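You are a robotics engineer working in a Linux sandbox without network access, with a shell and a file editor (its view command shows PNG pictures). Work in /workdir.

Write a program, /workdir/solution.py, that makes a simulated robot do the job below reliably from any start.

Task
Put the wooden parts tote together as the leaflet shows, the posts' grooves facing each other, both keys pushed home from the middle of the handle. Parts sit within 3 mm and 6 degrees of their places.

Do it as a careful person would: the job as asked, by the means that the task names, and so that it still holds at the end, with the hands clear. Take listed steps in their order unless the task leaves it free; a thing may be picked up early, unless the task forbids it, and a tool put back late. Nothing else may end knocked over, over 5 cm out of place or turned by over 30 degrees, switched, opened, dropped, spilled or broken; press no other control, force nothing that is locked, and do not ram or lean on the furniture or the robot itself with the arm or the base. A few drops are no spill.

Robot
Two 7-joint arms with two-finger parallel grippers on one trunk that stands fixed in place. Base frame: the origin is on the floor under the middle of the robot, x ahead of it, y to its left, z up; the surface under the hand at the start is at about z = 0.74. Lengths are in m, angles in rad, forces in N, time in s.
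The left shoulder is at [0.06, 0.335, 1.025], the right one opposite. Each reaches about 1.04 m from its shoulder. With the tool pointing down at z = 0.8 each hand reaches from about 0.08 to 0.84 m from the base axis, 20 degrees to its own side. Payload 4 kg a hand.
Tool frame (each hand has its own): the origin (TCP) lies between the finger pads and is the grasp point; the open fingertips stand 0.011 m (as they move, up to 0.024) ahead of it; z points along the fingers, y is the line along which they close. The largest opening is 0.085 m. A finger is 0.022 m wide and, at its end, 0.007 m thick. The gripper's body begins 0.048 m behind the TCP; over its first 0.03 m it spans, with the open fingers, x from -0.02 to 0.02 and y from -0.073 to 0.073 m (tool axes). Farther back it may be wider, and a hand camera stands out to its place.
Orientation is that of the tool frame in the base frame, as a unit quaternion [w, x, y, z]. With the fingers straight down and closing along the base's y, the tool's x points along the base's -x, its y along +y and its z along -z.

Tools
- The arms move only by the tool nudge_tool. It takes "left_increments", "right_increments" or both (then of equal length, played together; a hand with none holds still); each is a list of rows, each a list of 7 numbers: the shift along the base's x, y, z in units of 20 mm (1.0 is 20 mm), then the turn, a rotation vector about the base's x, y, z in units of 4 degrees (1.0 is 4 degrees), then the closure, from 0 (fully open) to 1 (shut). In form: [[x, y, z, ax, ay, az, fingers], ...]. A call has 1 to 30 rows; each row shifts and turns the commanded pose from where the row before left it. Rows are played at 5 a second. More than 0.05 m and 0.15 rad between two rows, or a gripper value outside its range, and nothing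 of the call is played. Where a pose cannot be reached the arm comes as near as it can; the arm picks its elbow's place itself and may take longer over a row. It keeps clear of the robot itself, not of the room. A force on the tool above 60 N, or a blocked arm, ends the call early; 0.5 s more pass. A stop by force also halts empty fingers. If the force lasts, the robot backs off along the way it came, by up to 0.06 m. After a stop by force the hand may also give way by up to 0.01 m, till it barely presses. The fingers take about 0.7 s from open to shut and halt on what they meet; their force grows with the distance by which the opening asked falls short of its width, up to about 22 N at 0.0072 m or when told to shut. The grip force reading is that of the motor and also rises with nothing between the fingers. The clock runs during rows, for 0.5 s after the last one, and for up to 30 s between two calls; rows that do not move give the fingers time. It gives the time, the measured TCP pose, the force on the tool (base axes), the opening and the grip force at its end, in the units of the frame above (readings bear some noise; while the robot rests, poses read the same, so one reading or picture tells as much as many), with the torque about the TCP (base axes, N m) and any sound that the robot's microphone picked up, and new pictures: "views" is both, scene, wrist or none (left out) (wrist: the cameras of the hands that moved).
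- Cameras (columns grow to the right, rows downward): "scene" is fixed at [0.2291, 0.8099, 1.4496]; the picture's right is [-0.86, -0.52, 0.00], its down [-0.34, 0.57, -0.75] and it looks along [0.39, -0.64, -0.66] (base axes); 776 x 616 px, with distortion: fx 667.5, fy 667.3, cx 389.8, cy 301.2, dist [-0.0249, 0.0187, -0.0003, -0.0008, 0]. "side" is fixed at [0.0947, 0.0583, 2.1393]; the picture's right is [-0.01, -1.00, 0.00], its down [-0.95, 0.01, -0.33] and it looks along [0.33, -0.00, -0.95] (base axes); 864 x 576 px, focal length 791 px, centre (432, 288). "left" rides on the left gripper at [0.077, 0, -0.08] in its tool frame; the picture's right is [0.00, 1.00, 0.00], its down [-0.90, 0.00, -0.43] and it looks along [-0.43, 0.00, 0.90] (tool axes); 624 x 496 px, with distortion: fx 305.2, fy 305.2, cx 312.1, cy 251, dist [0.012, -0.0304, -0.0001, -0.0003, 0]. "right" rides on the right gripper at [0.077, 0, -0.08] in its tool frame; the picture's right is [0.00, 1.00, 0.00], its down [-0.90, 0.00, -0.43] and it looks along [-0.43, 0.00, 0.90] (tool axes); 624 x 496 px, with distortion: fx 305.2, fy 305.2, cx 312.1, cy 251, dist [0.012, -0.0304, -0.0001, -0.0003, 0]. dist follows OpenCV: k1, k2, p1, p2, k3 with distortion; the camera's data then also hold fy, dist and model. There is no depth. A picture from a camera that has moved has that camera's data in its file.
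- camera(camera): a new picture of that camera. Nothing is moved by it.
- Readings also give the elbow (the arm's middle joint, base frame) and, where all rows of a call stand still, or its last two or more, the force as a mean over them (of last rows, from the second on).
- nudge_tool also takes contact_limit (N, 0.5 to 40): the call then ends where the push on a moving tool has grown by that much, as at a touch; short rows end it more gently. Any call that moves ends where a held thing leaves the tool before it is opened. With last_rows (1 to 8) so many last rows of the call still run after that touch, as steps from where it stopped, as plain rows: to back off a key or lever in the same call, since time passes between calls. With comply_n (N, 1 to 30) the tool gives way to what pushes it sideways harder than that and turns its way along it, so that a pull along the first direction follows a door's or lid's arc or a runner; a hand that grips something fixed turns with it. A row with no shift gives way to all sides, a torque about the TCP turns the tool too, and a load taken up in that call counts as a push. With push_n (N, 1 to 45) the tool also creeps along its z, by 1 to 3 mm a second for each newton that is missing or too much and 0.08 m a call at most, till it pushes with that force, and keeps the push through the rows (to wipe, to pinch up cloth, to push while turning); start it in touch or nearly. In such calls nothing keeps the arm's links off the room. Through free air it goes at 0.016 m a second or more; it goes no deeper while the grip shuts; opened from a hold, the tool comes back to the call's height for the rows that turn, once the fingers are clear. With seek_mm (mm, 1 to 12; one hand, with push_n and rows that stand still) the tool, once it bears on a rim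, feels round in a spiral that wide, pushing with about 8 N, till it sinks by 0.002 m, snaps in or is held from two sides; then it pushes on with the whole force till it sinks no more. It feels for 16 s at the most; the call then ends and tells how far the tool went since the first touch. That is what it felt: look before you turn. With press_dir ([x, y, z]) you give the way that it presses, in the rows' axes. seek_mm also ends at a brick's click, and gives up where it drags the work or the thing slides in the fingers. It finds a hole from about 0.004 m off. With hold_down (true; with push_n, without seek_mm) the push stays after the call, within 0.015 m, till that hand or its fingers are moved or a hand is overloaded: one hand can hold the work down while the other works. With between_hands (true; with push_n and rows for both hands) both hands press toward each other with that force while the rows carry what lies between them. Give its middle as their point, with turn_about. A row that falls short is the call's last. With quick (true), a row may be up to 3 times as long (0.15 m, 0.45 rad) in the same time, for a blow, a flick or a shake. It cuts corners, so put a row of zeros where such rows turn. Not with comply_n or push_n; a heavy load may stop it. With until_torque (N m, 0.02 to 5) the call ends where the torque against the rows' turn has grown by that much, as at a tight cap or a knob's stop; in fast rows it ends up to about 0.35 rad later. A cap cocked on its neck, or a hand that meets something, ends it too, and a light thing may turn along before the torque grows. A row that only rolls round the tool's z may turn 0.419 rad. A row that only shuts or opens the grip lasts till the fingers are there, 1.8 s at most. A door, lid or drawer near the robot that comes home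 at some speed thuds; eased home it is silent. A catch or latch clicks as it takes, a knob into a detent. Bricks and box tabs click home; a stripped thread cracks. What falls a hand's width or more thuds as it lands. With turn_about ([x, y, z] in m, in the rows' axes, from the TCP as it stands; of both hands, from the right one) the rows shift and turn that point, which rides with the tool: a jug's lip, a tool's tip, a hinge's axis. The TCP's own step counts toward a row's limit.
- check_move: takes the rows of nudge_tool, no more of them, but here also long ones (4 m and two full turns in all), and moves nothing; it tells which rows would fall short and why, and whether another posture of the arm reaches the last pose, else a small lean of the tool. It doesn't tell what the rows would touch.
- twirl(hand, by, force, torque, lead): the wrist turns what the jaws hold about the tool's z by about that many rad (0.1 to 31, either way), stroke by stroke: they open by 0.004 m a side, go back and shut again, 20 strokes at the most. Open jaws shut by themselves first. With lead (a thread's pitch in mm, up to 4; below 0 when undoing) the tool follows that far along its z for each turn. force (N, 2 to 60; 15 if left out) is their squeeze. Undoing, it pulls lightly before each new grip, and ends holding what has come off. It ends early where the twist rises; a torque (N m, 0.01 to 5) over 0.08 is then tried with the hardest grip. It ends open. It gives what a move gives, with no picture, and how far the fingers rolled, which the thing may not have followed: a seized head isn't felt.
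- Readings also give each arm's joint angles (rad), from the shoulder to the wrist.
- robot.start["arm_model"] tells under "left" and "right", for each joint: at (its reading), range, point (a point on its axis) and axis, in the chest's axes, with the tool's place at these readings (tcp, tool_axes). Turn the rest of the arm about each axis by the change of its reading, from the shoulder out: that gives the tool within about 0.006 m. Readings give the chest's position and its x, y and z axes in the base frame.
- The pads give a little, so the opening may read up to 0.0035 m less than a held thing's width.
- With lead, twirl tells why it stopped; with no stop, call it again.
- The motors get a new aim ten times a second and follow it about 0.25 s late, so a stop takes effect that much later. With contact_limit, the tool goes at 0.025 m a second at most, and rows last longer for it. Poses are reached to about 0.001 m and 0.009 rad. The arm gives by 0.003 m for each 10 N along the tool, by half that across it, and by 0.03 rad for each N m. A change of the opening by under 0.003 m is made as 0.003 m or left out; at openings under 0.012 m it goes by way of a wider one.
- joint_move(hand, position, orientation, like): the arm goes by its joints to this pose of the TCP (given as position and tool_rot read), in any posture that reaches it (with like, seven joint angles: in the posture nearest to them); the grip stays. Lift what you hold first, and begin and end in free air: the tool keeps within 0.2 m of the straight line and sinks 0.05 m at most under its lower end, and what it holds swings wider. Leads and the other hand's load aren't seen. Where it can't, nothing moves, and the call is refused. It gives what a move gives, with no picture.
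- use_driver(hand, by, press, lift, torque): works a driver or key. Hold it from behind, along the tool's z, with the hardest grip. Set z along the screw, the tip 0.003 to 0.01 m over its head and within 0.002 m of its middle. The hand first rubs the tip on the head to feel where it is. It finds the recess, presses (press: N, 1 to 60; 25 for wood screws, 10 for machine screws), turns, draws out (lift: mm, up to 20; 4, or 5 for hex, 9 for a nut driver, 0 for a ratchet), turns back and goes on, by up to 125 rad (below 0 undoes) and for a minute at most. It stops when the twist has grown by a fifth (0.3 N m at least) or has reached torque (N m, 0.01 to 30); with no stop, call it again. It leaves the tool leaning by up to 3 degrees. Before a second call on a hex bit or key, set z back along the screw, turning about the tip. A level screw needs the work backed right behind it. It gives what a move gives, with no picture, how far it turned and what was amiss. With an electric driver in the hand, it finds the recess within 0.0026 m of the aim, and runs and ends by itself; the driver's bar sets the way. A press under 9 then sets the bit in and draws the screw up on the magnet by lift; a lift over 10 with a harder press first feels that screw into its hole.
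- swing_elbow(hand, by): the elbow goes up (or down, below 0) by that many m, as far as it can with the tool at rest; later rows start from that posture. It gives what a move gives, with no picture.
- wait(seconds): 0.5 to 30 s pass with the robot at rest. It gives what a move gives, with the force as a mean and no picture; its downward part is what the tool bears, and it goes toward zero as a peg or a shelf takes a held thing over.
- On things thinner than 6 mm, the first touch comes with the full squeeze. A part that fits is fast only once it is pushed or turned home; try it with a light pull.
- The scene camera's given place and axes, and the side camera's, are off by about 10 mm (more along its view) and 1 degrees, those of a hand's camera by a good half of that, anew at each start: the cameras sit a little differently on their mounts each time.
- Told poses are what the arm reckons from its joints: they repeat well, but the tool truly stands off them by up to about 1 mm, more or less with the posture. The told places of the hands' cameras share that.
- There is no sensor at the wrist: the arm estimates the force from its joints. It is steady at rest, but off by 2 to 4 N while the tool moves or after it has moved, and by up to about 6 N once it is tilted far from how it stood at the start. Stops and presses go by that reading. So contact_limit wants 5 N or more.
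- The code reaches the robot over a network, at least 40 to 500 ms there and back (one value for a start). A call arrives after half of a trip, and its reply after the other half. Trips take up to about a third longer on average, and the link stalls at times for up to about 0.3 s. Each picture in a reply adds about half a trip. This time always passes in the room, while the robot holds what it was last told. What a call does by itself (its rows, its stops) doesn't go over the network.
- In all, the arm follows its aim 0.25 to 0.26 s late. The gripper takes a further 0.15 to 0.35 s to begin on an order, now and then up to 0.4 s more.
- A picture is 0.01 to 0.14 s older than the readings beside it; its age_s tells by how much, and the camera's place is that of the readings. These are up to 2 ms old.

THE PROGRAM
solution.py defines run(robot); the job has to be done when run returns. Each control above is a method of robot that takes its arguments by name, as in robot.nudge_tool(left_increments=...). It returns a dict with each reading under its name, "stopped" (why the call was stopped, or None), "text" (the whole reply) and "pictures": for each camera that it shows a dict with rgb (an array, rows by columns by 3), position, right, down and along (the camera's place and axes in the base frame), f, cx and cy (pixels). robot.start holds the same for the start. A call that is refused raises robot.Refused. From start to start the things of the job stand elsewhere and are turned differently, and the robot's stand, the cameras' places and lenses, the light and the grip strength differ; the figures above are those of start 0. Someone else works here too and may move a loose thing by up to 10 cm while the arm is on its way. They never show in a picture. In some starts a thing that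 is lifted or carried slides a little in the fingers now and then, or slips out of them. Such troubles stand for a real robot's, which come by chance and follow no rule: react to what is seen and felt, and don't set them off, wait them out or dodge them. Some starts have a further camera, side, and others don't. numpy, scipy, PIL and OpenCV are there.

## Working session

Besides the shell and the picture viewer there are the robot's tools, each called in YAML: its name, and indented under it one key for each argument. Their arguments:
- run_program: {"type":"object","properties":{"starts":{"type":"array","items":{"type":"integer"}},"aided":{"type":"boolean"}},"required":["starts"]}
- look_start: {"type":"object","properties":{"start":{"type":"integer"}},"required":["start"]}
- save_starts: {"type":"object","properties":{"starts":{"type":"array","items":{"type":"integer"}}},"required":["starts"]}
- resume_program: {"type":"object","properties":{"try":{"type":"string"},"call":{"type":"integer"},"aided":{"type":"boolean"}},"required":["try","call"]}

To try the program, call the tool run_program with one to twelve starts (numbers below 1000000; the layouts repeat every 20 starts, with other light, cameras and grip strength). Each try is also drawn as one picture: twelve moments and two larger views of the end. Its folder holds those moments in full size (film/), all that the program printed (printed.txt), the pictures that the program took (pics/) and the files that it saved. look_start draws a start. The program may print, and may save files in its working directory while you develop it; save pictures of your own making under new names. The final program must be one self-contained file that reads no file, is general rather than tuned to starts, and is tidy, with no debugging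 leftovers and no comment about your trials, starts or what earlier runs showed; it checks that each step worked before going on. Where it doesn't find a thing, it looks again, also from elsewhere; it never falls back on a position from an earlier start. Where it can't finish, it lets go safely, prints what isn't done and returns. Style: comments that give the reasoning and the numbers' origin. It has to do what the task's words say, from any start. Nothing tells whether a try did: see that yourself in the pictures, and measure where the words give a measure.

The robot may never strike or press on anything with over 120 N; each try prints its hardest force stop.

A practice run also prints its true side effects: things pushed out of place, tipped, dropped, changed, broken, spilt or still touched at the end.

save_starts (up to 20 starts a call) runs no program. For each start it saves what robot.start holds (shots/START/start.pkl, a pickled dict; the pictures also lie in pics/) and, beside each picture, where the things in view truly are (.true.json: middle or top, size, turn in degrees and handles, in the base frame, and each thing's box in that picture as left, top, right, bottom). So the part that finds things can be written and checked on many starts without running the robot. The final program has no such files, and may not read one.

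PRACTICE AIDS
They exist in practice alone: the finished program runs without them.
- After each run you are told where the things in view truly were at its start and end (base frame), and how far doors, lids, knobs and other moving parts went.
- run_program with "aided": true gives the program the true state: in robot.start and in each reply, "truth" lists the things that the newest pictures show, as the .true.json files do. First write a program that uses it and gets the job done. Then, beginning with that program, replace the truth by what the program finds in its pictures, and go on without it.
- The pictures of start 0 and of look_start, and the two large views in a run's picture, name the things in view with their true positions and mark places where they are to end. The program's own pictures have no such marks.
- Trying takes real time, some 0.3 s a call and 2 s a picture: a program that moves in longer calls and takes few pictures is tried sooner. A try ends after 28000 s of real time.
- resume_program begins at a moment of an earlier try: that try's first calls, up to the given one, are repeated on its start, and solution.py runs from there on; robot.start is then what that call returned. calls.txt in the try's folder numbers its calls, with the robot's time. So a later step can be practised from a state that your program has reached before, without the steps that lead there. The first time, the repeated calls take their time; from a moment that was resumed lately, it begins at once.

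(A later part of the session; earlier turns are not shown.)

```bash
cd /workdir; cat src/00_geometry.py src/10_kit.py
```

```text
"""Builds the wooden parts tote in the leaflet's order, with two arms.

The kit is known as a set of solids.  The hands' cameras are calibrated on it, and every
part is found, and then set into its joint, by fitting the edges of those solids to the
pictures: one hand carries the part while the other holds its camera on the joint.

Lengths are in mm.  A pose is a 4 x 4 matrix; unless said otherwise, in the robot's base frame.
"""
import functools
import itertools
from collections import namedtuple

import cv2
import numpy as np
from scipy.spatial import cKDTree
from scipy.spatial.transform import Rotation

inv, norm = np.linalg.inv, np.linalg.norm
X, Y, Z = np.eye(3)
SAME = np.eye(4)


class Trouble(Exception):
    """A step went wrong; the message says how."""


class FellShort(Trouble):
    """An arm did not get to a pose, though nothing was in its way."""


class Impasse(Exception):
    """Nothing is left to try."""


# ---------------------------------------------------------------- poses

def unit(v):
    return v / np.maximum(norm(v, axis=-1, keepdims=True), 1e-12)


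def twist(v):
    """The pose made of a shift v[:3] and a rotation vector v[3:]."""
    pose = np.eye(4)
    pose[:3, :3] = cv2.Rodrigues(np.array(v[3:], float))[0]
    pose[:3, 3] = v[:3]
    return pose


def untwist(pose):
    return np.r_[pose[:3, 3], Rotation.from_matrix(pose[:3, :3]).as_rotvec()]


def shift(x=0, y=0, z=0):
    pose = np.eye(4)
    pose[:3, 3] = x, y, z
    return pose


def turn(axis, degrees, about=(0, 0, 0)):
    pose = twist(np.r_[0, 0, 0, unit(axis) * np.radians(degrees)])
    pose[:3, 3] = about - pose[:3, :3] @ about
    return pose


def frame(origin, y, z):
    """The pose with the given z axis and a y axis as near as can be to the given one."""
    pose = shift(*origin)
    x = unit(np.cross(y, z))
    pose[:3, :3] = np.c_[x, np.cross(unit(z), x), unit(z)]
    return pose


def carry(pose, points):
    return np.asarray(points) @ pose[:3, :3].T + pose[:3, 3]


def apart(a, b):
    """How far two poses are from each other, in mm and in degrees."""
    v = untwist(inv(a) @ b)
    return norm(v[:3]), np.degrees(norm(v[3:]))


def line(a, b, step=25, angle=7):
    """Evenly spaced poses from a (left out) to b."""
    length, degrees = apart(a, b)
    n = int(max(1, np.ceil(length / step), np.ceil(degrees / angle)))
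    v = untwist(inv(a) @ b)
    return [a @ twist(v * k / n) for k in range(1, n + 1)]


# ---------------------------------------------------------------- solids

class Shape:
    """Edges, to be seen in pictures; convex blocks and points along their edges, to keep clear of.

    A block has eight corners and three pairs of opposite faces.  A face is a plane
    (n, d) with n . p + d > 0 outside.
    """

    def __init__(self, edges, corners, faces, points):
        self.edges = np.reshape(edges, (-1, 2, 3))
        self.corners = np.reshape(corners, (-1, 8, 3))
        self.faces = np.reshape(faces, (-1, 6, 4))
        self.points = np.reshape(points, (-1, 3))

    def at(self, pose):
        return Shape(carry(pose, self.edges), carry(pose, self.corners), self.faces @ inv(pose), carry(pose, self.points))

    def with_edges(self, edges=()):
        return Shape(edges, self.corners, self.faces, self.points)

    def grown(self, by):
        """The blocks alone, each of their faces moved outward."""
        corners = self.corners + 1.7 * by * unit(self.corners - self.corners.mean(1, keepdims=True))
        return Shape([], corners, self.faces - (0, 0, 0, by), self.points)

    def bounds(self):
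        return self.corners.min(1), self.corners.max(1)

    def distance(self, points, horizon):
        """Each point's distance from the blocks (below 0 inside), up to the horizon."""
        low, high = self.bounds
        out = np.full(len(points), float(horizon))
        blocks = np.flatnonzero(((points.max(0) > low - horizon) & (points.min(0) < high + horizon)).all(1))
        near = np.ones((len(points), len(blocks)), bool)
        for k in range(3):
            near &= points[:, k, None] > low[blocks, k] - horizon
            near &= points[:, k, None] < high[blocks, k] + horizon
        i, j = np.nonzero(near)
        faces = self.faces[blocks[j]]
        out_by = np.einsum('nfk,nk->nf', faces[..., :3], points[i]) + faces[..., 3]
        out_by = np.maximum(out_by[:, ::2], out_by[:, 1::2])
        np.minimum.at(out, i, norm(np.maximum(out_by, 0), axis=1) + np.minimum(out_by.max(1), 0))
        return out


def join(*shapes):
    return Shape(*(np.concatenate([getattr(s, name) for s in shapes]) for name in ('edges', 'corners', 'faces', 'points')))


def prism(loops, low, high):
    """The outline loops[0] in x and y, less the holes loops[1:], from z = low to high."""
    sides = [(a, b) for loop in loops for a, b in zip(loop, loop[1:] + loop[:1])]
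    edges = [e for a, b in sides
             for e in ([(*a, low), (*b, low)], [(*a, high), (*b, high)], [(*a, low), (*a, high)])]
    corners, faces = [], []
    levels = sorted({round(y, 6) for loop in loops for _, y in loop})
    # Between two levels that have a corner on them the outline falls into trapezoids.
    for y0, y1 in zip(levels, levels[1:]):
        middle = (y0 + y1) / 2
        cuts = []
        for a, b in sides:
            if (a[1] - middle) * (b[1] - middle) < 0:
                slope = (b[0] - a[0]) / (b[1] - a[1])
                cuts.append((a[0] + slope * (middle - a[1]), slope))
        cuts.sort()
        for (x0, k0), (x1, k1) in zip(cuts[::2], cuts[1::2]):
            corners.append([(x + k * (y - middle), y, z)
                            for x, k in ((x0, k0), (x1, k1)) for y in (y0, y1) for z in (low, high)])
            planes = np.array([[-1, k0, 0, x0 - k0 * middle], [1, -k1, 0, k1 * middle - x1],
                               [0, -1, 0, y0], [0, 1, 0, -y1], [0, 0, -1, low], [0, 0, 1, -high]])
            faces.append(planes / norm(planes[:, :3], axis=1, keepdims=True))
    # With points 6 mm apart along the edges, no panel is thin enough to pass between them.
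    points = np.concatenate([np.linspace(a, b, int(norm(np.subtract(b, a)) / 6) + 2) for a, b in edges])
    return Shape(edges, corners, faces, np.unique(points.round(3), axis=0))


def rectangle(x, y, width, length):
    return [(x + i * width / 2, y + j * length / 2) for i, j in ((-1, -1), (1, -1), (1, 1), (-1, 1))]


def circle(x, y, diameter, sides=8):
    angles = (np.arange(sides) + 0.5) * 2 * np.pi / sides
    radius = diameter / 2 / np.cos(np.pi / sides)
    return [(x + radius * np.cos(a), y + radius * np.sin(a)) for a in angles]


def mirrored(half):
    return half + [(-u, v) for u, v in half[::-1]]


def box(x, y, width, length, low, high):
    return prism([rectangle(x, y, width, length)], low, high)


def sheet(loops, thickness):
    """A plate with its outline in y and z, and its thickness along x."""
    return prism(loops, -thickness / 2, thickness / 2).at(frame((0, 0, 0), Z, X))


def clearance(moving, pose, fixed, horizon):
    """The gap between two shapes, the first at a pose.  Where two polyhedra meet, an edge of
    one enters the other, so it is enough to try the edges of each against the other."""
    mine = carry(pose, moving.points)
    near = ((fixed.points > mine.min(0) - horizon) & (fixed.points < mine.max(0) + horizon)).all(1)
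    gap = fixed.distance(mine, horizon).min()
    if near.any():
        gap = min(gap, moving.distance(carry(inv(pose), fixed.points[near]), horizon).min())
    return gap


class Link:
    """One step in a chain of poses: where it should be, how far it may be off (one standard
    deviation, in mm and degrees along its own axes), and how far it was last seen to be off."""

    def __init__(self, home, play=(0,) * 6):
        self.set(home, play)

    def set(self, home, play=(0,) * 6):
        self.put(home)
        self.play = np.r_[play[:3], np.radians(play[3:])]

    def put(self, home):
        self.home, self.slack = home, np.zeros(6)

    @property
    def pose(self):
        return self.home @ twist(self.slack)


def chained(links):
    return functools.reduce(np.matmul, [link.pose for link in links], SAME)


# ---------------------------------------------------------------- the kit
# All sizes are measured on the kit.  A part's origin is the middle of its underside and its
# length runs along y.  The kit's origin is on the mat, under the middle of the tote's base,
# with x away from the robot.

PALE, WALNUT, BLUE, MAT, UNKNOWN = range(5)
TABLE_Z = 740
BOARD = 14            # the thickness of the board that the kit is laid out on
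BASE_SIZE = np.array([164, 254])
FLOOR = 18            # the top of the base
CORNER = (60, 105)    # the posts' places on the base
POST_TOP = 94         # a post's shoulder; its dowel stands 13 mm higher
SIGNS = (1, -1)


def base_shape():
    sockets = [rectangle(i * CORNER[0], j * CORNER[1], 22.5, 22.5) for i in SIGNS for j in SIGNS]
    groove = rectangle(0, 0, 6.6, 184.7)
    outline = rectangle(0, 0, *BASE_SIZE)
    edges = join(prism([outline], 0, FLOOR), prism(sockets, 4, FLOOR), prism([groove], 11.5, FLOOR)).edges
    solid = join(prism([outline, groove] + sockets, 0, FLOOR), prism([outline], 0, 4), prism([groove], 0, 11.5))
    return solid.with_edges(edges)


def post_shape():
    """The grooves face +x and +y."""
    s, g, d = 10.9, 3.65, 4.6
    outline = [(-s, -s), (s, -s), (s, -g), (d, -g), (d, g), (s, g), (s, s), (g, s), (g, d), (-g, d), (-g, s), (-s, s)]
    return join(prism([outline], 0, POST_TOP), prism([circle(0, 0, 8)], POST_TOP, 107).with_edges())


def long_divider_shape():
    slots = [(y + u, z) for y in (51, 0, -51)
             for u, z in ((4.8, 65.9), (3.5, 63.2), (3.5, 35.5), (-3.5, 35.5), (-3.5, 63.2), (-4.8, 65.9))]
    end = [(92, 0), (92, 6.5), (101.4, 6.5), (101.4, 65.9)]
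    return sheet([end + slots + [(-u, v) for u, v in end[::-1]]], 5.8)


def rail_shape():
    bar = box(0, 0, 21.8, 236, 0, 8.9)
    rims = [prism([circle(0, j * CORNER[1], 9.1, 12)], 0, 8.9).edges[1::3] for j in SIGNS]
    return bar.with_edges(np.concatenate([bar.edges] + rims))


def key_shape():
    """The shank points along +y, flush with the underside; the origin is under the head's face."""
    return join(box(0, -6.3, 15.7, 12.6, 0, 15.8), prism([mirrored([(3.8, 0), (3.8, 21), (2.6, 25.2)])], 0, 7.6))


Kind = namedtuple('Kind', 'name shape colour')
BASE = Kind('base', base_shape(), PALE)
POST = Kind('post', post_shape(), WALNUT)
LONG = Kind('long divider', long_divider_shape(), PALE)
END = Kind('end panel', sheet([mirrored([(54.4, 0), (54.4, 78.8), (45.1, 78.8), (19, 138), (10.9, 138),
                                         (10.9, 166.9), (9.5, 169.9)]), rectangle(0, 154.5, 9.4, 10.2)], 5.8), PALE)
SIDE = Kind('side panel', sheet([rectangle(0, 39.4, 198.8, 78.8)], 5.8), BLUE)
SHORT = Kind('short divider', sheet([mirrored([(3.6, 31), (3.6, 2.7), (4.9, 0), (56.3, 0), (56.3, 59.5)])], 5.8), PALE)
RAIL = Kind('top rail', rail_shape(), WALNUT)
HANDLE = Kind('handle', prism([rectangle(0, 0, 36, 264)] + [rectangle(0, j * CORNER[1], 23, 7.1) for j in SIGNS], 0, 12), PALE)
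KEY = Kind('key', key_shape(), WALNUT)

# Where the board's racks hold the parts: x, y and z, and for a panel how far from its middle
# the two pairs of blocks stand that keep it upright.
RACKED = [(POST, -130, -190 - 60 * i, 0, None) for i in range(4)] + [
    (LONG, 100, 285, 0, 70), (END, 100, -205, 0, 35), (END, 100, -345, 0, 35),
    (SIDE, 45, 285, 0, 70), (SIDE, -10, 285, 0, 70),
    (SHORT, 35, -205, 0, 35), (SHORT, 35, -345, 0, 35), (SHORT, -30, -205, 0, 35),
    (RAIL, -80, 285, 8, None), (RAIL, -140, 285, 8, None), (HANDLE, -155, 0, 8, None)]


def fixture_shape():
    """All the pale wood that is fixed to the board: stops, bearers, blocks and the posts' rack."""
    stops = [box(i * 88, j * 76.2, 9.7, 39.7, 0, 7.8) for i in SIGNS for j in SIGNS]
    stops += [box(0, j * 133, 39.7, 9.7, 0, 7.8) for j in SIGNS]
    bearers = [box(x, y + j * 70, length, 7.7, 0, 7.8)
               for x, y, length in ((-155, 0, 49.7), (-110, 285, 99.5)) for j in SIGNS]
    blocks = [box(x + i * 8.5, y + j * spread, 10, 15.5, 0, 13.6)
              for _, x, y, _, spread in RACKED if spread for i in SIGNS for j in SIGNS]
    holes = [rectangle(x, y, 24, 24) for kind, x, y, _, _ in RACKED if kind is POST]
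    return join(*stops, *bearers, *blocks, prism([rectangle(-130, -280, 40, 220)] + holes, 0, 10))


FIXTURES = Kind('fixtures', fixture_shape(), PALE)
# The mat's own rim is too close to the board's for its edges to be told apart.
GREEN_MAT = Kind('mat', box(-23.6, 0, 343, 814, -BOARD, 0).with_edges(), MAT)
RIM = Kind('board', box(-23.6, 0, 349, 820, -BOARD, -0.5).with_edges(), PALE)

# What the arms keep out of besides the kit: the table, the wall beyond the board's right end,
# the tool rack on that wall, and the cloth in the corner.
ROOM = join(box(300, 0, 1200, 2400, -200, -BOARD), box(0, -770, 2000, 200, -200, 1200),
            box(-730, -635, 600, 70, 350, 900), box(330, -540, 230, 240, -BOARD, 40))
SURROUNDINGS = Kind('room', ROOM.with_edges(), UNKNOWN)
# The leaflet is a card of 422 x 304 mm that leans back at 61 degrees on an easel.  The origin is its foot's middle.
WEDGE = prism([[(0, 0), (210, 0), (147.4, 265.9)]], -211, 211).at(turn(X, 90))
EASEL = Kind('easel', WEDGE.with_edges(), UNKNOWN)
CARD = Kind('leaflet', WEDGE.with_edges(WEDGE.edges[[2, 6, 7, 8]]), UNKNOWN)


def middle_of(kind):
    return (kind.shape.corners.min((0, 1)) + kind.shape.corners.max((0, 1))) / 2


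class Thing:
    """A part or a piece of the board.  Its pose is the product of a chain of links."""

    def __init__(self, kind, *links):
        self.kind, self.links = kind, links
        self.seat = None
        self.grooves = np.zeros(4)      # of a post: what the views so far say of each side

    @property
    def pose(self):
        return chained(self.links)

    @property
    def solid(self):
        return self.kind.shape.at(self.pose)

    @property
    def own(self):
        """The link that moves this thing alone."""
        return [link for link in self.links if link.play.any()][-1]


# ---------------------------------------------------------------- the hands' shape

WIDEST = 85.2
PAD_LENGTH, PAD_WIDTH = 37.5, 22
# The camera's nominal place in the tool's frame; its z looks ahead, x is the picture's right.
CAMERA = frame((77, 0, -80), np.array([-0.903, 0, -0.431]), np.array([-0.431, 0, 0.903]))


def fingertip(gap):
    """How far the tips stand ahead of the TCP: they swing on 57 mm links, from 11 to 24 mm."""
    return np.sqrt(57.15 ** 2 - (gap / 2 - 5) ** 2) - 32.9


@functools.cache
def hand_shape(gap):
    """The gripper, its camera and the wrist's end, in the tool's frame, for an opening in whole mm."""
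    g, tip = gap / 2, fingertip(gap)
    knuckle = np.array([58, -66]) + np.array([8, -22]) * gap / WIDEST
    pad = [(g, tip), (g + 7.5, tip), (g + 9, tip - 22), (g + 14, tip - PAD_LENGTH), (g, tip - PAD_LENGTH)]
    follower = [(g + 1, tip - PAD_LENGTH), (g + 14, tip - 34), (g + 31, tip - 44), (g + 31, tip - 54), (g + 1, tip - 51)]
    inner = [(g + 1, tip - 44), (g + 14, tip - 50), (21, -96), (6, -90)]
    outer = [(g + 22, tip - 52), (g + 32, tip - 46), knuckle + (6, 3), knuckle + (4, -8), (30, -104), (30, -88), knuckle - (9, 0)]
    finger = join(sheet([pad], PAD_WIDTH), sheet([follower], 28), sheet([inner], 39), sheet([[tuple(p) for p in outer]], 16))
    return join(finger, finger.at(turn(Z, 180)), box(0, 0, 40, 44, -84, -52), prism([circle(0, 0, 80)], -142, -82),
                box(65, 0, 62, 30, -122, -82), box(-42, 0, 24, 26, -120, -82),
                prism([circle(0, 0, 94)], -230, -142), box(55, 0, 70, 94, -185, -140)).with_edges()
```

```bash
cd /workdir; cat src/30_arm.py
```

```text
# ---------------------------------------------------------------- the arms

UPPER_ARM, FOREARM, WRIST = 420.8, 314.3, 310     # from the arm model; the last is wrist to TCP
LONGEST = 729                                     # shoulder to wrist, with the elbow still bent by 15 degrees
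ARM_PLAY = (1, 1, 1, 0.2, 0.2, 0.2)               # how far the tool truly stands off its reading
GRIP_PLAY = (1, 0.6, 1, 0.4, 1, 0.4)              # the pads fix a part's plane; within it, it is less sure
FIRM = 130                                        # mm2 on a pad; with less, a part has thrice that play
PAD_MIDDLE = 12                                   # the fingers touch a part around this far behind their tips
PAD_GIVE = 4                                      # the opening may read 3.5 mm less than a held part's width
ROW_MM, ROW_DEGREES = 20, 4                       # the units of nudge_tool's rows
LIMBS = [prism([circle(0, 0, 130)], -60, length + 60) for length in (UPPER_ARM, FOREARM)] + [
    prism([circle(0, 0, 110)], -50, 90)]


def angle_about(axis, a, b):
    return np.degrees(np.arctan2((np.cross(a, b) * axis).sum(-1), (a * b).sum(-1)))


def wrist_angles(tools, forearm):
    """The wrist's bend and the last joint's roll (0: the camera on the side away from the forearm)."""
    hinge = unit(np.cross(forearm, tools[..., :3, 2]))
    bend = np.degrees(np.arccos(np.clip((unit(forearm) * tools[..., :3, 2]).sum(-1), -1, 1)))
    return hinge, bend, angle_about(tools[..., :3, 2], hinge, -tools[..., :3, 1])


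# Besides the joints' places: the shoulder's distance and bearing to the wrist, how far the upper arm leans from upright
# toward it, and the angles of the last three joints.
Posture = namedtuple('Posture', 'elbow wrist span bearing lean twist bend roll')
# The tool's pose in a part's frame, the part's width between the pads, how much less than the best
# the hold is liked, and how many mm2 of the part lie against a pad.
Grasp = namedtuple('Grasp', 'tool width cost area')


class Hand:
    """One arm: its readings, its reach, and the calls that move it."""

    def __init__(self, name, cell):
        self.name, self.cell = name, cell
        start = cell.robot.start
        shoulder = np.array(start['arm_model'][name]['point'][1]) @ start['chest axes']
        self.shoulder = 1000 * (shoulder + start['chest position'])
        self.picture = start['pictures'][name]
        self.mount = Link(CAMERA, (6, 6, 6, 0.7, 0.7, 0.7))     # the camera's stated uncertainty
        self.link, self.load, self.width, self.area = Link(SAME), None, 0, 0
        self.read(start)
        self.aim, self.goal, self.closure = self.tool, self.tool, 0
        self.mishaps = []       # the poses that it was bound for when something went wrong

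    def read(self, reply):
        w, x, y, z = reply[self.name + '_tool_rot']
        self.tool = shift(*1000 * np.array(reply[self.name + '_position']))
        self.tool[:3, :3] = Rotation.from_quat((x, y, z, w)).as_matrix()
        self.elbow = 1000 * np.array(reply[self.name + '_elbow'])
        self.gap = 1000 * reply[self.name + '_finger_gap']
        #DEV self.force, self.joints = np.array(reply[self.name + '_contact_force']), np.degrees(reply[self.name + '_joint angles']).round()
        # The shoulder has two postures for each place of the elbow; in this one its stops keep the elbow from rising.
        self.flipped = reply[self.name + '_joint angles'][1] < 0
        self.relink(self.link.slack)

    def relink(self, slack=(0,) * 6):
        """Views keep the link of their moment, so the hand goes on with a new one."""
        self.link = Link(self.tool, ARM_PLAY)
        self.link.slack = np.array(slack, float)
        if self.load:
            self.load.links = (self.link, *self.load.links[1:])

    def reading_for(self, now, then):
        """The tool reading at which something that rides on the tool goes from one pose to another."""
        return then @ inv(now) @ self.tool

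    def hold(self, part, grasp):
        """Makes a part ride on the tool.  It can slide and turn about the middle of the pads."""
        pads = shift(z=fingertip(grasp.width) - PAD_MIDDLE)
        play = np.multiply(GRIP_PLAY, 1 if grasp.area >= FIRM else 3)
        part.links = self.link, Link(pads, play), Link(inv(grasp.tool @ pads))
        self.load, self.width, self.area = part, grasp.width, grasp.area

    @property
    def grasp(self):
        return Grasp(inv(self.load.pose) @ self.link.pose, self.width, 0, self.area)

    @property
    def shape(self):
        return hand_shape(round(self.gap)).at(self.link.pose)

    def body(self, tool=None):
        """The whole arm, as it stands or as it would at a tool pose."""
        tool, elbow = (self.tool, self.elbow) if tool is None else (tool, self.posture(tool).elbow)
        joints = self.shoulder, elbow, carry(tool, -WRIST * Z), tool[:3, 3]
        side = np.cross(joints[2] - joints[0], Z)
        return join(hand_shape(round(self.gap)).at(tool),
                    *(limb.at(frame(a, side, b - a)) for limb, a, b in zip(LIMBS, joints, joints[1:])))

    # ---- reach

    def posture(self, tools):
        """The arm's posture, with the elbow straight up, for one tool pose or an array of them."""
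        wrist = tools[..., :3, 3] - WRIST * tools[..., :3, 2]
        span = norm(wrist - self.shoulder, axis=-1, keepdims=True)
        out = (wrist - self.shoulder) / span
        along = (UPPER_ARM ** 2 - FOREARM ** 2 + span ** 2) / (2 * span)
        level = unit(np.cross(Z, out))
        elbow = self.shoulder + along * out + np.sqrt(np.maximum(UPPER_ARM ** 2 - along ** 2, 0)) * np.cross(out, level)
        hinge, bend, roll = wrist_angles(tools, wrist - elbow)
        return Posture(elbow, wrist, span[..., 0], angle_about(Z, Y, level), angle_about(level, Z, elbow - self.shoulder),
                       angle_about(unit(wrist - elbow), level, hinge), bend, roll)

    def strain(self, tools):
        """0 for an easy pose, more toward the limits, and endless beyond them.  The joints end at a bend
        of 117 and a roll of 175 degrees.  Near a bend of 0 the wrist would have to flip, and near a lean of 0
        the shoulder, which then takes up to 90 degrees more than the bearing."""
        p = self.posture(tools)
        share = np.stack([(p.span - 680) / (LONGEST - 680), (400 - p.span) / 100, (abs(p.bearing) - 60) / 22, (22 - p.lean) / 20,
                          (abs(p.twist) - 70) / 50, (p.bend - 95) / 18, (40 - p.bend) / 20, (abs(p.roll) - 120) / 42], -1).clip(0)
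        return np.where(share.max(-1) > 1, np.inf, (share ** 2).sum(-1))

    def dislike(self, tool):
        """As strain, for coming near a pose at which something went wrong, so that the next attempt differs."""
        return sum(max(2 - apart(tool @ CAMERA, other @ CAMERA)[0] / 75, 0) for other in self.mishaps)

    def leaned(self, tool, longest=LONGEST - 6):
        """The pose itself, or where that is too far, the least tilt of it that brings the wrist in reach."""
        back, home = -tool[:3, 2], self.shoulder - tool[:3, 3]
        allowed = (WRIST ** 2 + home @ home - longest ** 2) / (2 * WRIST * norm(home))
        excess = np.arccos(np.clip(back @ unit(home), -1, 1)) - np.arccos(np.clip(allowed, -1, 1))
        return turn(np.cross(back, home), np.degrees(excess), tool[:3, 3]) @ tool if excess > 0 else tool

    def roll_now(self):
        return wrist_angles(self.tool, carry(self.tool, -WRIST * Z) - self.elbow)[2]

    def can_follow(self, tools, roll, leeway):
        """Whether the arm gets through these poses from the given roll, without winding past its stop.
        It may begin outside the limits, as long as it gets no worse than by a leeway."""
        p = self.posture(np.array(tools))
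        rolls = np.unwrap(np.r_[roll, p.roll], period=360)[1:]
        limits = ((p.span, LONGEST), (-p.span, -300), (abs(p.bearing), 85), (-p.lean, 3),
                  (abs(p.twist), 125), (p.bend, 114), (-p.bend, -15), (abs(rolls), 166))
        return abs(rolls[-1]) < 175 and all(values.max() <= max(limit, values[0] + leeway) for values, limit in limits)

    def arm_clearance(self, tools, obstacles):
        """How near the limbs' surfaces come to a shape.  They are up to 60 mm thick about their axes, and
        the elbow may have drifted 110 mm outward."""
        p = self.posture(np.array(tools))
        ends = np.broadcast_to(self.shoulder, p.elbow.shape), p.elbow, p.wrist, p.wrist + 70 * np.array(tools)[:, :3, 2]
        axes = [point for a, b in zip(ends, ends[1:]) for point in np.linspace(a, b, 7)[2:]]
        drifted = p.elbow + 110 * np.sign(self.shoulder[1]) * unit(np.cross(Z, p.wrist - self.shoulder))
        return obstacles.distance(np.concatenate(axes + [drifted]), 100).min() - 60

    def legs(self, path):
        """A path in pieces, in each of which the elbow drifts little; the less, the nearer it is to the wall.
        It drifts as the tool turns, by up to 5 mm a degree, and fast while the upper arm is nearly upright."""
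        postures = self.posture(np.array(path))
        rooms = ROOM.at(self.cell.kit.pose).distance(postures.elbow, 290) - 150
        leg, drift = [], 0
        for last, tool, lean, room in zip([self.tool] + path, path, postures.lean, rooms):
            leg.append(tool)
            drift += max(20, 5 * apart(last, tool)[1], 50 * (lean < 14))
            if drift >= room or tool is path[-1]:
                yield leg
                leg, drift = [], 0

    # ---- moving

    def play(self, tools, gap=None, **options):
        """Takes the tool through the poses.  Returns why it was stopped, or None."""
        if gap is not None:
            self.closure = float(np.clip(1 - gap / WIDEST, 0, 1))
        poses = [self.aim]
        for tool in tools:
            poses += line(poses[-1], tool, 36, 8)
        rows = [[*(b[:3, 3] - a[:3, 3]) / ROW_MM, *np.degrees(untwist(b @ inv(a))[3:]) / ROW_DEGREES, self.closure]
                for a, b in zip(poses, poses[1:])]
        stopped = None
        for k in range(0, len(rows), 30):
            stopped = self.cell.call('nudge_tool', **{self.name + '_increments': np.array(rows[k:k + 30]).tolist()}, **options)
            if stopped:
                break
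        # The rows go on from the commanded pose, which no reading tells.  The joints stick and slip
        # about it by some 0.3 mm, so it is tracked as a running mean of the readings.
        length, degrees = apart(poses[-1], self.tool)
        lost = stopped or length > 2.5 or degrees > 1 or 'push_n' in options
        self.aim = self.tool if lost else poses[-1] @ twist(0.35 * untwist(inv(poses[-1]) @ self.tool))
        #DEV log('   play', self.name, len(rows), options or '', 'err', (self.tool - poses[-1])[:3, 3].round(1), round(degrees, 2), 'F', self.force, 'gap', round(self.gap, 1), 'swivel', round(self.swivel()), 'roll', round(self.roll_now()), 'FLIPPED' * bool(self.flipped), stopped or '', level=2)
        self.cell.check_loads()
        return stopped

    def move(self, *tools, **options):
        """As play, with a last row at rest, in which the arm catches up."""
        return self.play([*tools, tools[-1]], **options)

    def set_gap(self, gap):
        self.play([self.aim], gap=gap)

    def swivel(self):
        """How far the elbow stands from straight up, in degrees about the line to the wrist."""
        p = self.posture(self.tool)
        out = unit(p.wrist - self.shoulder)
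        return angle_about(out, np.cross(out, Z), np.cross(out, self.elbow - self.shoulder))

    def raise_elbow(self):
        """The elbow drifts aside as the tool turns: outward it would meet the room's wall, inward the trunk."""
        lift = self.posture(self.tool).elbow[2] - self.elbow[2]
        if abs(self.swivel()) > 18 and lift > 6:
            #DEV before = self.swivel()
            self.cell.call('swing_elbow', hand=self.name, by=float(lift + 15) / 1000)
            self.aim = self.tool
            #DEV log('   raised elbow', self.name, round(lift), 'swivel', round(before), round(self.swivel()), level=2)


def turnings(start, goal):
    """Ways from one orientation to another, each as its angle and a function of the progress: spinning
    about the vertical or about the tool, the short or the long way round."""
    a, b = Rotation.from_matrix(start[:3, :3]), Rotation.from_matrix(goal[:3, :3])
    about_z = Rotation.from_rotvec
    for upright in (True, False):
        x, y, z, w = (b * a.inv() if upright else a.inv() * b).as_quat(canonical=True)
        short = 2 * np.arctan2(z, w)
        for spin in (short, short - np.copysign(2 * np.pi, short)):
            rest = (about_z(-spin * Z) * b * a.inv() if upright else a.inv() * b * about_z(-spin * Z)).as_rotvec()

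            def at(t, upright=upright, spin=spin, rest=rest):
                spun, tilted = about_z(np.outer(t, spin * Z)), Rotation.from_rotvec(np.outer(t, rest))
                return (spun * tilted * a if upright else a * tilted * spun).as_matrix()
            yield np.degrees(np.hypot(spin, norm(rest))), at


def routes(hand, start, goal):
    """Paths to try, the plainest first: up, across while turning, and down; then the same by way of a
    point nearer the shoulder or to either side."""
    top = max(start[2, 3], goal[2, 3])
    middle = (start[:3, 3] + goal[:3, 3]) / 2
    inward = unit((hand.shoulder - middle) * (1, 1, 0))
    detours = [0 * X, 120 * inward, 240 * inward, 140 * np.cross(Z, inward), -140 * np.cross(Z, inward), -120 * inward]
    longest = max(LONGEST - 12, *hand.posture(np.array([start, goal])).span)
    for detour, rise in itertools.product(detours, (None, 0, 40, 80, 130, 190, 260)):
        a, b = (start, goal) if rise is None else (shift(z=top + rise - pose[2, 3]) @ pose for pose in (start, goal))
        corners = np.array([a[:3, 3], (a[:3, 3] + b[:3, 3]) / 2 + detour, b[:3, 3]])
        for degrees, orientation in turnings(start, goal):
            n = int(max(norm(np.diff(corners, axis=0), axis=1).sum() / 28, degrees / 7)) + 2
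            t = np.linspace(0, 1, n)
            across = np.tile(SAME, (n, 1, 1))
            across[:, :3, :3] = orientation(t)
            across[:, :3, 3] = np.transpose([np.interp(t, (0, 0.5, 1), c) for c in corners.T])
            yield [start] + [hand.leaned(tool, longest) for tool in line(start, a)[:-1] + list(across) + line(b, goal)]


def grown_route(hand, start, goal, free):
    """A path for when no plain one will do, or None.  From either end grows a tree of straight moves that `free`
    allows: by turns, one reaches out for an easy pose taken at random, and the other for where that one got to."""
    random = np.random.default_rng(0)
    low, high = np.sort([start[:3, 3], goal[:3, 3]], 0) + [(-200, -200, 0), (200, 200, 250)]
    trees = [[start]], [[goal]]

    def reach(tree, aim):
        path = min(tree, key=lambda path: np.dot(apart(path[-1], aim), (1, 3)))
        for tool in line(path[-1], aim):
            if not free([path[-1], tool]):
                return path, False
            path = path + [tool]
            tree.append(path)
        return path, True

    aims = [shift(z=60) @ start, shift(z=60) @ goal] + [
        frame(random.uniform(low, high), random.normal(size=3), random.normal(size=3) * 0.4 - Z) for _ in range(400)]
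    for k, aim in enumerate(aims):
        if k < 2 or hand.strain(aim) < 1:
            one, _ = reach(trees[k % 2], aim)
            other, met = reach(trees[1 - k % 2], one[-1])
            if met:
                return (one + other[-2::-1])[::1 - 2 * (k % 2)]
    return None
```

```bash
cd /workdir; cat src/40_cell.py
```

```text
# ---------------------------------------------------------------- the robot at the board

RACK_PLAY = (0.5, 1, 0.1, 0.1, 0.4, 0.4)      # how loosely a rack holds a part
BASE_PLAY = (0.7, 0.7, 0, 0, 0, 0.3)          # the stops leave the base 1 mm each way
ROUTE_MARGIN = 15                             # the arm cuts corners a little, and lags behind its aim
TRUNK = join(box(0, 0, 380, 1000, 600, 930), box(0, 0, 240, 240, 930, 1700))     # with room to spare
EASEL_PLAY = (10, 25, 0, 0, 0, 4)             # the easel stands loose behind the board
# Where a loose part may lie: from the table's front edge to the leaflet's top, and on top of the tote at most.
TABLE_SPAN = np.array([(-222, -640, -20), (320, 640, 190)])
# From 380 mm a hand's camera takes in some 700 x 450 mm.
SWEEP = [(-50, -330, 0), (0, 0, 0), (-50, 330, 0), (150, -250, 0), (150, 250, 0), (-50, -520, 0), (-50, 520, 0)]


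class Cell:
    """The two hands and all that is known of the things on the board."""

    def __init__(self, robot):
        self.robot = robot
        self.hands = [Hand(name, self) for name in ('left', 'right')]
        self.kit = Link(SAME)
        self.base = Thing(BASE, self.kit, Link(SAME, BASE_PLAY))
        self.parts = [Thing(kind, self.kit, Link(shift(x, y, z), RACK_PLAY)) for kind, x, y, z, _ in RACKED]
        self.lost = []      # the parts that are yet to be looked for, each where it is likeliest to be
        self.first_views = []
        self.easel = Thing(EASEL, self.kit, Link(shift(165, 0, -BOARD)))
        self.board = [Thing(kind, self.kit) for kind in (GREEN_MAT, RIM, FIXTURES, SURROUNDINGS)] + [self.base, self.easel]

    @property
    def things(self):
        return self.board + self.parts

    def other(self, hand):
        return self.hands[hand is self.hands[0]]

    def call(self, control, **arguments):
        """Uses one of the robot's controls and takes in its readings.  Returns why it stopped, or None."""
        try:
            reply = getattr(self.robot, control)(**arguments)
        except self.robot.Refused as refusal:
            raise Trouble(f'{control} was refused: {refusal}') from refusal
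        for hand in self.hands:
            hand.read(reply)
        return reply['stopped']

    def check_loads(self):
        for hand in self.hands:
            if hand.load and hand.gap < hand.width - PAD_GIVE:
                part, hand.load = hand.load, None
                self.lose(part, part.solid.points[:, 2].min() - TABLE_Z - BOARD)
                raise Trouble(f'the {part.kind.name} slipped out of the fingers')

    def lose(self, part, fall=0):
        self.parts.remove(part)
        self.lost.append(Thing(part.kind, Link(shift(z=-fall) @ part.pose)))

    def blockers(self):
        """The hands as they hide things from the cameras, a little too large to be on the safe side."""
        return join(*(hand.shape for hand in self.hands)).grown(2)

    def shoot(self, hand):
        hand.picture = self.robot.camera(camera=hand.name)['pictures'][hand.name]
        return View(hand.picture, self.blockers(), hand.link, hand.mount)

    def look(self, *hands):
        """New views.  An arm's reading is off by up to 4 px, differently in each posture, so each view is first
        lined up with all that it shows; otherwise a loose part's model would take up the error."""
        views = [self.shoot(hand) for hand in hands]
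        for view in views:
            fit([view], self.things, (7, 5, 4, 2), links=view.links[:1])
        return views

    # ---- getting about

    def obstacles(self, *left_out):
        """All that stands still: the robot's trunk, and the things that no hand holds."""
        held = [hand.load for hand in self.hands]
        return join(TRUNK, *(thing.solid for thing in self.things + self.lost if thing not in (*left_out, *held)))

    def other_arm(self, hand):
        """The other arm, with room for the distance that the robot itself keeps between its arms."""
        other = self.other(hand)
        return join(other.body().grown(15), *([other.load.solid] if other.load else []))

    def in_hand(self, hand, gap=None):
        shape = hand_shape(round(hand.gap if gap is None else gap))
        return join(shape, hand.load.solid.at(inv(hand.link.pose))) if hand.load else shape

    @staticmethod
    def is_clear(hand, shape, tools, obstacles, margin, arm_margin=10):
        """Whether a shape on the tool keeps a margin (one for all poses, or one each), and the arm its own."""
        margins = np.broadcast_to(margin, len(tools))
        # A coarse pass, from the path's middle outward, finds most collisions early.
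        order = sorted(range(len(tools)), key=lambda k: (k % 6 > 0, abs(2 * k - len(tools))))
        return (hand.arm_clearance(tools, obstacles) >= arm_margin
                and all(clearance(shape, tools[k], obstacles, margins[k]) >= margins[k] for k in order))

    def route(self, hand, shape, start, goal, obstacles, roll, insist=False):
        """A clear path, or None.  Straight above its ends it may be as tight as the ends themselves are."""
        tight = [clearance(shape, end, obstacles, ROUTE_MARGIN + 2) - 2 for end in (start, goal)]
        arm_margin = min(10, hand.arm_clearance([start, goal], obstacles) - 5)

        def margin(tool):
            return max(min(ROUTE_MARGIN, *(least + 0.2 * norm((tool - end)[:2, 3]) + 20 * norm((tool - end)[:3, :3])
                                           for least, end in zip(tight, (start, goal)))), 0.2)

        def free(path):
            if not hand.can_follow(path, *((roll, 3) if path[0] is start else (hand.posture(path[0]).roll, 0))):
                return False
            tools = [tool for a, b in zip(path, path[1:]) for tool in line(a, b, 15, 4)]
            return self.is_clear(hand, shape, tools, obstacles, [margin(tool) for tool in tools], arm_margin)

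        path = next(filter(free, routes(hand, start, goal)), None) or insist and grown_route(hand, start, goal, free)
        return path[1:] if path else None

    def travel(self, hand, goal, gap=None, onward=()):
        """Takes a hand to a pose through free air.  If the other arm stands in the way, or where the
        hand is to go afterwards, that one is parked first."""
        if gap is not None:
            self.spread(hand, gap)
        hand.raise_elbow()
        shape, path = self.in_hand(hand), None
        if self.is_clear(hand, shape, [goal, *onward], self.other_arm(hand), ROUTE_MARGIN):
            path = self.way_to(hand, goal)
        if not path:
            self.park(self.other(hand))
            path = self.way_to(hand, goal, True)
        self.follow(hand, path)

    def way_to(self, hand, goal, insist=False):
        obstacles = join(self.obstacles(), self.other_arm(hand))
        return self.route(hand, self.in_hand(hand), hand.tool, goal, obstacles, hand.roll_now(), insist)

    @staticmethod
    def lifted(shape, tool, obstacles):
        """The first pose straight above a tool pose at which a shape on it is out of any rack or joint."""
        above = [shift(z=height) @ tool for height in range(0, 121, 6)]
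        return next((pose for pose in above if clearance(shape, pose, obstacles, 4) >= 4), above[-1])

    def rise(self, hand):
        tool = self.lifted(self.in_hand(hand), hand.tool, self.obstacles())
        if hand.play(line(hand.tool, tool, 4), contact_limit=20):
            raise Trouble(f'the {hand.name} hand is caught')

    def spread(self, hand, gap=WIDEST):
        """Sets an empty hand's opening, high enough for the fingers to meet nothing on their way."""
        if abs(gap - hand.gap) > 3:
            swept = join(*(hand_shape(round(between)) for between in np.linspace(hand.gap, gap, 6)))
            tool = self.lifted(swept, hand.tool, self.obstacles())
            if apart(tool, hand.tool)[0]:
                hand.move(hand.leaned(tool), contact_limit=20)
            hand.set_gap(gap)

    def follow(self, hand, path):
        if not path:
            raise Trouble(f'the {hand.name} hand has no clear way')
        hand.relink()
        hand.goal = path[-1]
        for leg in hand.legs(path):
            stopped = hand.move(*leg) if leg[-1] is path[-1] else hand.play(leg)
            if stopped:
                raise Trouble(stopped)
            hand.raise_elbow()
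            length, degrees = apart(hand.tool, leg[-1])
            if (length > 4 or degrees > 2) and (hand.move(leg[-1]) or apart(hand.tool, leg[-1])[0] > 6):
                raise FellShort(f'the {hand.name} hand fell short')

    def parking(self, hand):
        """Over the board's end on the hand's own side, well above the tallest part, the camera outward."""
        side = np.sign(hand.shoulder[1])
        return frame((510, self.kit.pose[1, 3] + 420 * side, TABLE_Z + 330), -X * side, -Z)

    def park(self, hand):
        if apart(hand.tool, self.parking(hand))[0] > 10:
            hand.raise_elbow()
            self.follow(hand, self.way_to(hand, self.parking(hand), True))

    def unflip(self, hand):
        """Takes an arm by its joints into the posture that all plans assume.  The tool may stray by 200 mm
        and sink by 50 mm on the way, so this is done high over everything."""
        goal = shift(z=50) @ self.parking(hand)
        hand.move(hand.leaned(shift(z=max(goal[2, 3] - hand.tool[2, 3], 0)) @ hand.tool), contact_limit=20)
        x, y, z, w = Rotation.from_matrix(goal[:3, :3]).as_quat().tolist()
        self.call('joint_move', hand=hand.name, position=(goal[:3, 3] / 1000).tolist(), orientation=[w, x, y, z],
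                  like=[0, 0.5, 0, 1.3, 0, 1.3, 0])
        hand.aim = hand.tool
        #DEV log('UNFLIP', hand.name, hand.joints, round(hand.swivel()), round(hand.roll_now()))

    def vantages(self, hand, target, distances, elevations, margin=18, keep_free=()):
        """Tool poses, the easiest first, that are in reach, keep clear, and have the camera on a point.
        The point comes 8 degrees above the picture's middle, away from the fingers."""
        tools, bearings = [], []
        for bearing, elevation, distance, roll in itertools.product(range(0, 360, 30), elevations, distances, range(0, 360, 90)):
            out = carry(turn(Z, bearing) @ turn(Y, -elevation), X)
            camera = frame(target + distance * out, carry(turn(Z, bearing), X), -out) @ turn(Z, roll) @ turn(X, -8)
            tools.append(camera @ inv(hand.mount.pose))
            bearings.append((bearing, elevation))
        strains = hand.strain(np.array(tools))
        obstacles = join(self.obstacles(), self.other_arm(hand), *keep_free)
        served = set()
        for k in np.argsort(strains + 0.002 * norm(np.array(tools)[:, :3, 3] - target, axis=1), kind='stable'):
            if strains[k] < 1.2 and bearings[k] not in served and self.is_clear(
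                    hand, self.in_hand(hand), [tools[k]], obstacles, margin):
                served.add(bearings[k])
                yield tools[k]

    def try_travel(self, hand, goals):
        """Goes to the first of the poses that has a clear way with the other arm where it is."""
        hand.raise_elbow()
        for goal, insist in [(goal, False) for goal in goals[:6]] + [(goal, True) for goal in goals[:1]]:
            path = self.way_to(hand, goal, insist)
            if path:
                self.follow(hand, path)
                return True
        return False

    # ---- the first look

    def find_kit(self):
        """Finds the board to about 20 mm, from the cameras' stated places; the hands' are the better ones."""
        for attempt in range(2):
            found = []
            for name in ('left', 'right', 'scene'):
                picture = self.robot.camera(camera=name)['pictures'][name] if attempt else self.robot.start['pictures'][name]
                eye = frame(1000 * np.array(picture['position']), picture['down'], picture['along'])
                found.append(find_board(View(picture, None, Link(eye)), range(-40, 41, 2)))
            # A third of the mat, or 70000 mm2, leaves no doubt.
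            pose, area = next((f for f in found if f[1] > 70000), max(found, key=lambda f: f[1]))
            if area > 30000:
                return self.kit.set(pose)
            for hand in self.hands:
                hand.move(shift(z=100) @ hand.tool)
        raise Trouble('the board was not found')

    def survey(self):
        """Finds the board exactly, and where each camera truly sits on its hand, from views that differ
        as much as may be in their turn; then which way the posts' grooves face."""
        views = self.first_views
        for hand in self.hands:
            hand.raise_elbow()
        for hand in self.hands:
            self.park(self.other(hand))
            side = np.sign(hand.shoulder[1])
            for spot in ((-100, 270 * side, 40), (-40, 150 * side, 20), (-100, 270 * side, 40), (0, 60 * side, 20)):
                taken = [view.links[0].home for view in views if view.links[1] is hand.mount]
                goals = list(self.vantages(hand, carry(self.kit.pose, spot), (270, 330), (50, 70), 45))
                goals.sort(key=lambda goal: -min([apart(goal, tool)[1] for tool in taken] + [90])
                           + 20 * hand.strain(goal) + 0.1 * apart(goal, hand.tool)[1])
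                if self.try_travel(hand, goals):
                    views.append(self.shoot(hand))
        views = self.calibrate(views)
        for post in self.parts:
            if post.kind is POST:
                read_grooves(views, self.things, post)

    def find_leaflet(self):
        """The hands work close in front of it, and its print is not to be mistaken for parts."""
        views = self.look_round(carry(self.easel.pose, (25, 0, 60)), 420, 2)
        card, link = Thing(CARD, *self.easel.links), self.easel.links[-1]
        moves = [(x, y, 0, 0, 0, np.radians(yaw)) for x in range(-20, 21, 2) for y in range(-24, 25, 2) for yaw in np.arange(-7, 7.1, 0.5)]
        start, results = link.home, []
        for y in range(-160, 161, 40):
            link.set(start @ shift(y=y), EASEL_PLAY)
            link.slack = vote(views, self.things + [card], card, moves)[0]
            results.append((fit(views, self.things + [card], (6, 4, 3, 2), only=card)[card].found, link.pose))
        link.set(max(results, key=lambda result: result[0])[1])
        #DEV log('leaflet', link.home[:2, 3].round(1), np.degrees(untwist(link.home)[5]).round(1), round(borne_out(views, self.things + [card], card), 2))

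    def finds_kit(self, view):
        """Lets a view loose to find the kit by itself.  The mat's pattern gives the camera's place but
        not its height, so a few heights are tried.  Returns whether the kit's edges then fall into place."""
        arm, results = view.links[0], []
        arm.set(arm.home, (30, 30, 30, 3, 3, 3))
        for height in range(-28, 29, 7):
            arm.slack = untwist(inv(arm.home) @ shift(z=height) @ arm.home)
            seen, _ = find_board(view, np.degrees(untwist(self.kit.pose)[5]) + np.arange(-4, 5))
            arm.slack = untwist(inv(arm.home) @ self.kit.pose @ inv(seen) @ arm.pose)
            tally = fit([view], self.things, (12, 10, 8, 6, 4, 3, 2), links=[arm])
            found, expected = np.sum([tally[thing] for thing in self.things if thing.kind is not POST], 0)
            results.append((found / max(expected, 150), arm.slack))
        arm.set(arm.home, ARM_PLAY)
        share, arm.slack = max(results, key=lambda result: result[0])
        #DEV log('view', round(share, 2), sum(r[0] > share - 0.03 for r in results), arm.slack.round(3))
        return share > 0.65

    def calibrate(self, views):
        """Once each view has found the kit, the arms' readings are believed again, and what is left
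        over is the cameras' mounts and the kit's place.  Returns the views that were of use."""
        good = list(filter(self.finds_kit, views))
        if any(sum(view.links[1] is hand.mount for view in good) < 2 for hand in self.hands):
            raise Trouble('the cameras could not be calibrated on the kit')
        self.kit.set(self.kit.pose, (30, 30, 1, 0.05, 0.05, 3))
        fit(good, self.things, (3, 3, 3, 2, 2, 1.5))
        #DEV log('kit', untwist(self.kit.pose).round(3), *[(h.name, h.mount.slack[:3].round(2), np.degrees(h.mount.slack[3:]).round(2)) for h in self.hands])
        #DEV log('arm slack', np.array([np.r_[v.links[0].slack[:3], np.degrees(v.links[0].slack[3:])] for v in good]).round(2))
        for link in [self.kit] + [hand.mount for hand in self.hands]:
            link.set(link.pose)
        for hand in self.hands:
            hand.relink()
        return good

    # ---- finding what lies loose

    def look_round(self, point, size, count):
        """Views of a place on the board from directions as different as may be, for things up to a size."""
        ways, views = [], []
        distances, elevations, margin = ((150, 190), (35, 50, 70), 25) if size < 50 else ((size / 2 + 170, size / 2 + 220), (45, 70), 60)
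        for hand in sorted(self.hands, key=lambda hand: (bool(hand.load), norm(hand.shoulder - point))):
            if len(views) < count and not hand.load:
                self.park(self.other(hand))
                self.spread(hand)
                goals = list(self.vantages(hand, point, distances, elevations, margin))
                if len(goals) < 2 * count:
                    goals += self.vantages(hand, point, np.add(distances, 90), (*elevations, 85), margin)
                solid = self.obstacles()

                def way(goal):
                    return unit(carry(goal, CAMERA[:3, 3]) - point)

                def novelty(goal):
                    return min([np.degrees(norm(way(goal) - other)) for other in ways] + [60])

                def merit(goal):
                    hidden = solid.distance(point + np.outer(np.arange(25, 150, 3), way(goal)), 1).min() < 1
                    return novelty(goal) - 60 * hidden - 20 * (hand.strain(goal) + hand.dislike(goal)) - 0.1 * apart(goal, hand.tool)[1]
                for _ in range(count - len(views)):
                    try:
                        if not self.try_travel(hand, sorted((goal for goal in goals if novelty(goal) > 8), key=merit, reverse=True)):
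                            break
                    except FellShort:
                        hand.mishaps.append(hand.goal)
                    ways.append(way(hand.tool))
                    views += self.look(hand)
        return views

    def patches(self, kind, views):
        """Points on the table where the views show something of a kind's colour and about its size."""
        usual = norm(skin(kind)[1], axis=1).sum() / 4     # a body's mean outline is a quarter of its surface
        found = [(point, area / usual) for view in views for point, area in Sight(view, self.things).blobs(kind.colour)]
        low, high = TABLE_SPAN
        return [(point, share) for point, share in found
                if 0.12 < share < 4 and all(low < carry(inv(self.kit.pose), point)) and all(carry(inv(self.kit.pose), point) < high)]

    def audit(self, views):
        """A falling part may knock others over.  Gives up the poses of those that some views ought to show plainly, and don't."""
        for thing, (found, expected) in support(marks_in(views, self.things), self.things).items():
            #DEV if thing in self.parts and expected > 60 and found < 0.55 * expected: log('   audit', thing.kind.name, round(found), round(expected))
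            if thing in self.parts and self.base.own not in thing.links and expected > 100 and found < 0.3 * expected:
                self.lose(thing)

    def suspects(self, kind, views, spot):
        """Points around a spot at which some views show what may be a part, the likeliest first."""
        patches = sorted(self.patches(kind, views), key=lambda patch: abs(np.log(patch[1])) + norm(patch[0] - spot) / 300)
        #DEV log('  patches', kind.name, [(*(p - self.kit.pose[:3, 3]).round().tolist(), round(float(a), 2)) for p, a in patches])
        if len(views) > 2 and kind is not KEY and (part := locate(kind, views, self.things, spot, self.kit, False)):
            yield carry(part.pose, middle_of(kind))
        yield from (point for point, _ in patches[:3])

    def search(self, kind, spots, seen=()):
        """Looks for a part around some spots on the board: in the views already seen, if any, then from one side
        and then from three.  Whatever could be the part gets a close look.  Returns the part, or None."""
        size = np.ptp(kind.shape.corners, axis=(0, 1)).max()
        checked = []
        for count, spot in itertools.product((0, 1, 3), carry(self.kit.pose, spots)):
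            for point in self.suspects(kind, self.look_round(spot, 400, count) if count else seen, spot):
                if sum(norm(point - other) < 20 + size / 4 for other in checked) <= (count == 3):
                    checked.append(point)
                    views = self.look_round(point, size, 4)
                    patch = [p for p, _ in self.patches(kind, views) if norm(p - point) < 15 + size / 3]
                    if views and (part := locate(kind, views, self.things, np.median(patch or [point], axis=0), self.kit, bool(patch))):
                        part.own.set(part.own.pose, FOUND_PLAY)
                        #DEV log('FOUND', kind.name, carry(part.own.pose, middle_of(kind)).round(1), 'up', part.pose[2, :3].round(2), 'heading', round(angle_about(Z, X, part.pose[:3, 1] * (1, 1, 0))))
                        #DEV truth('found')
                        self.parts.append(part)
                        self.audit(views)
                        return part
        return None
```

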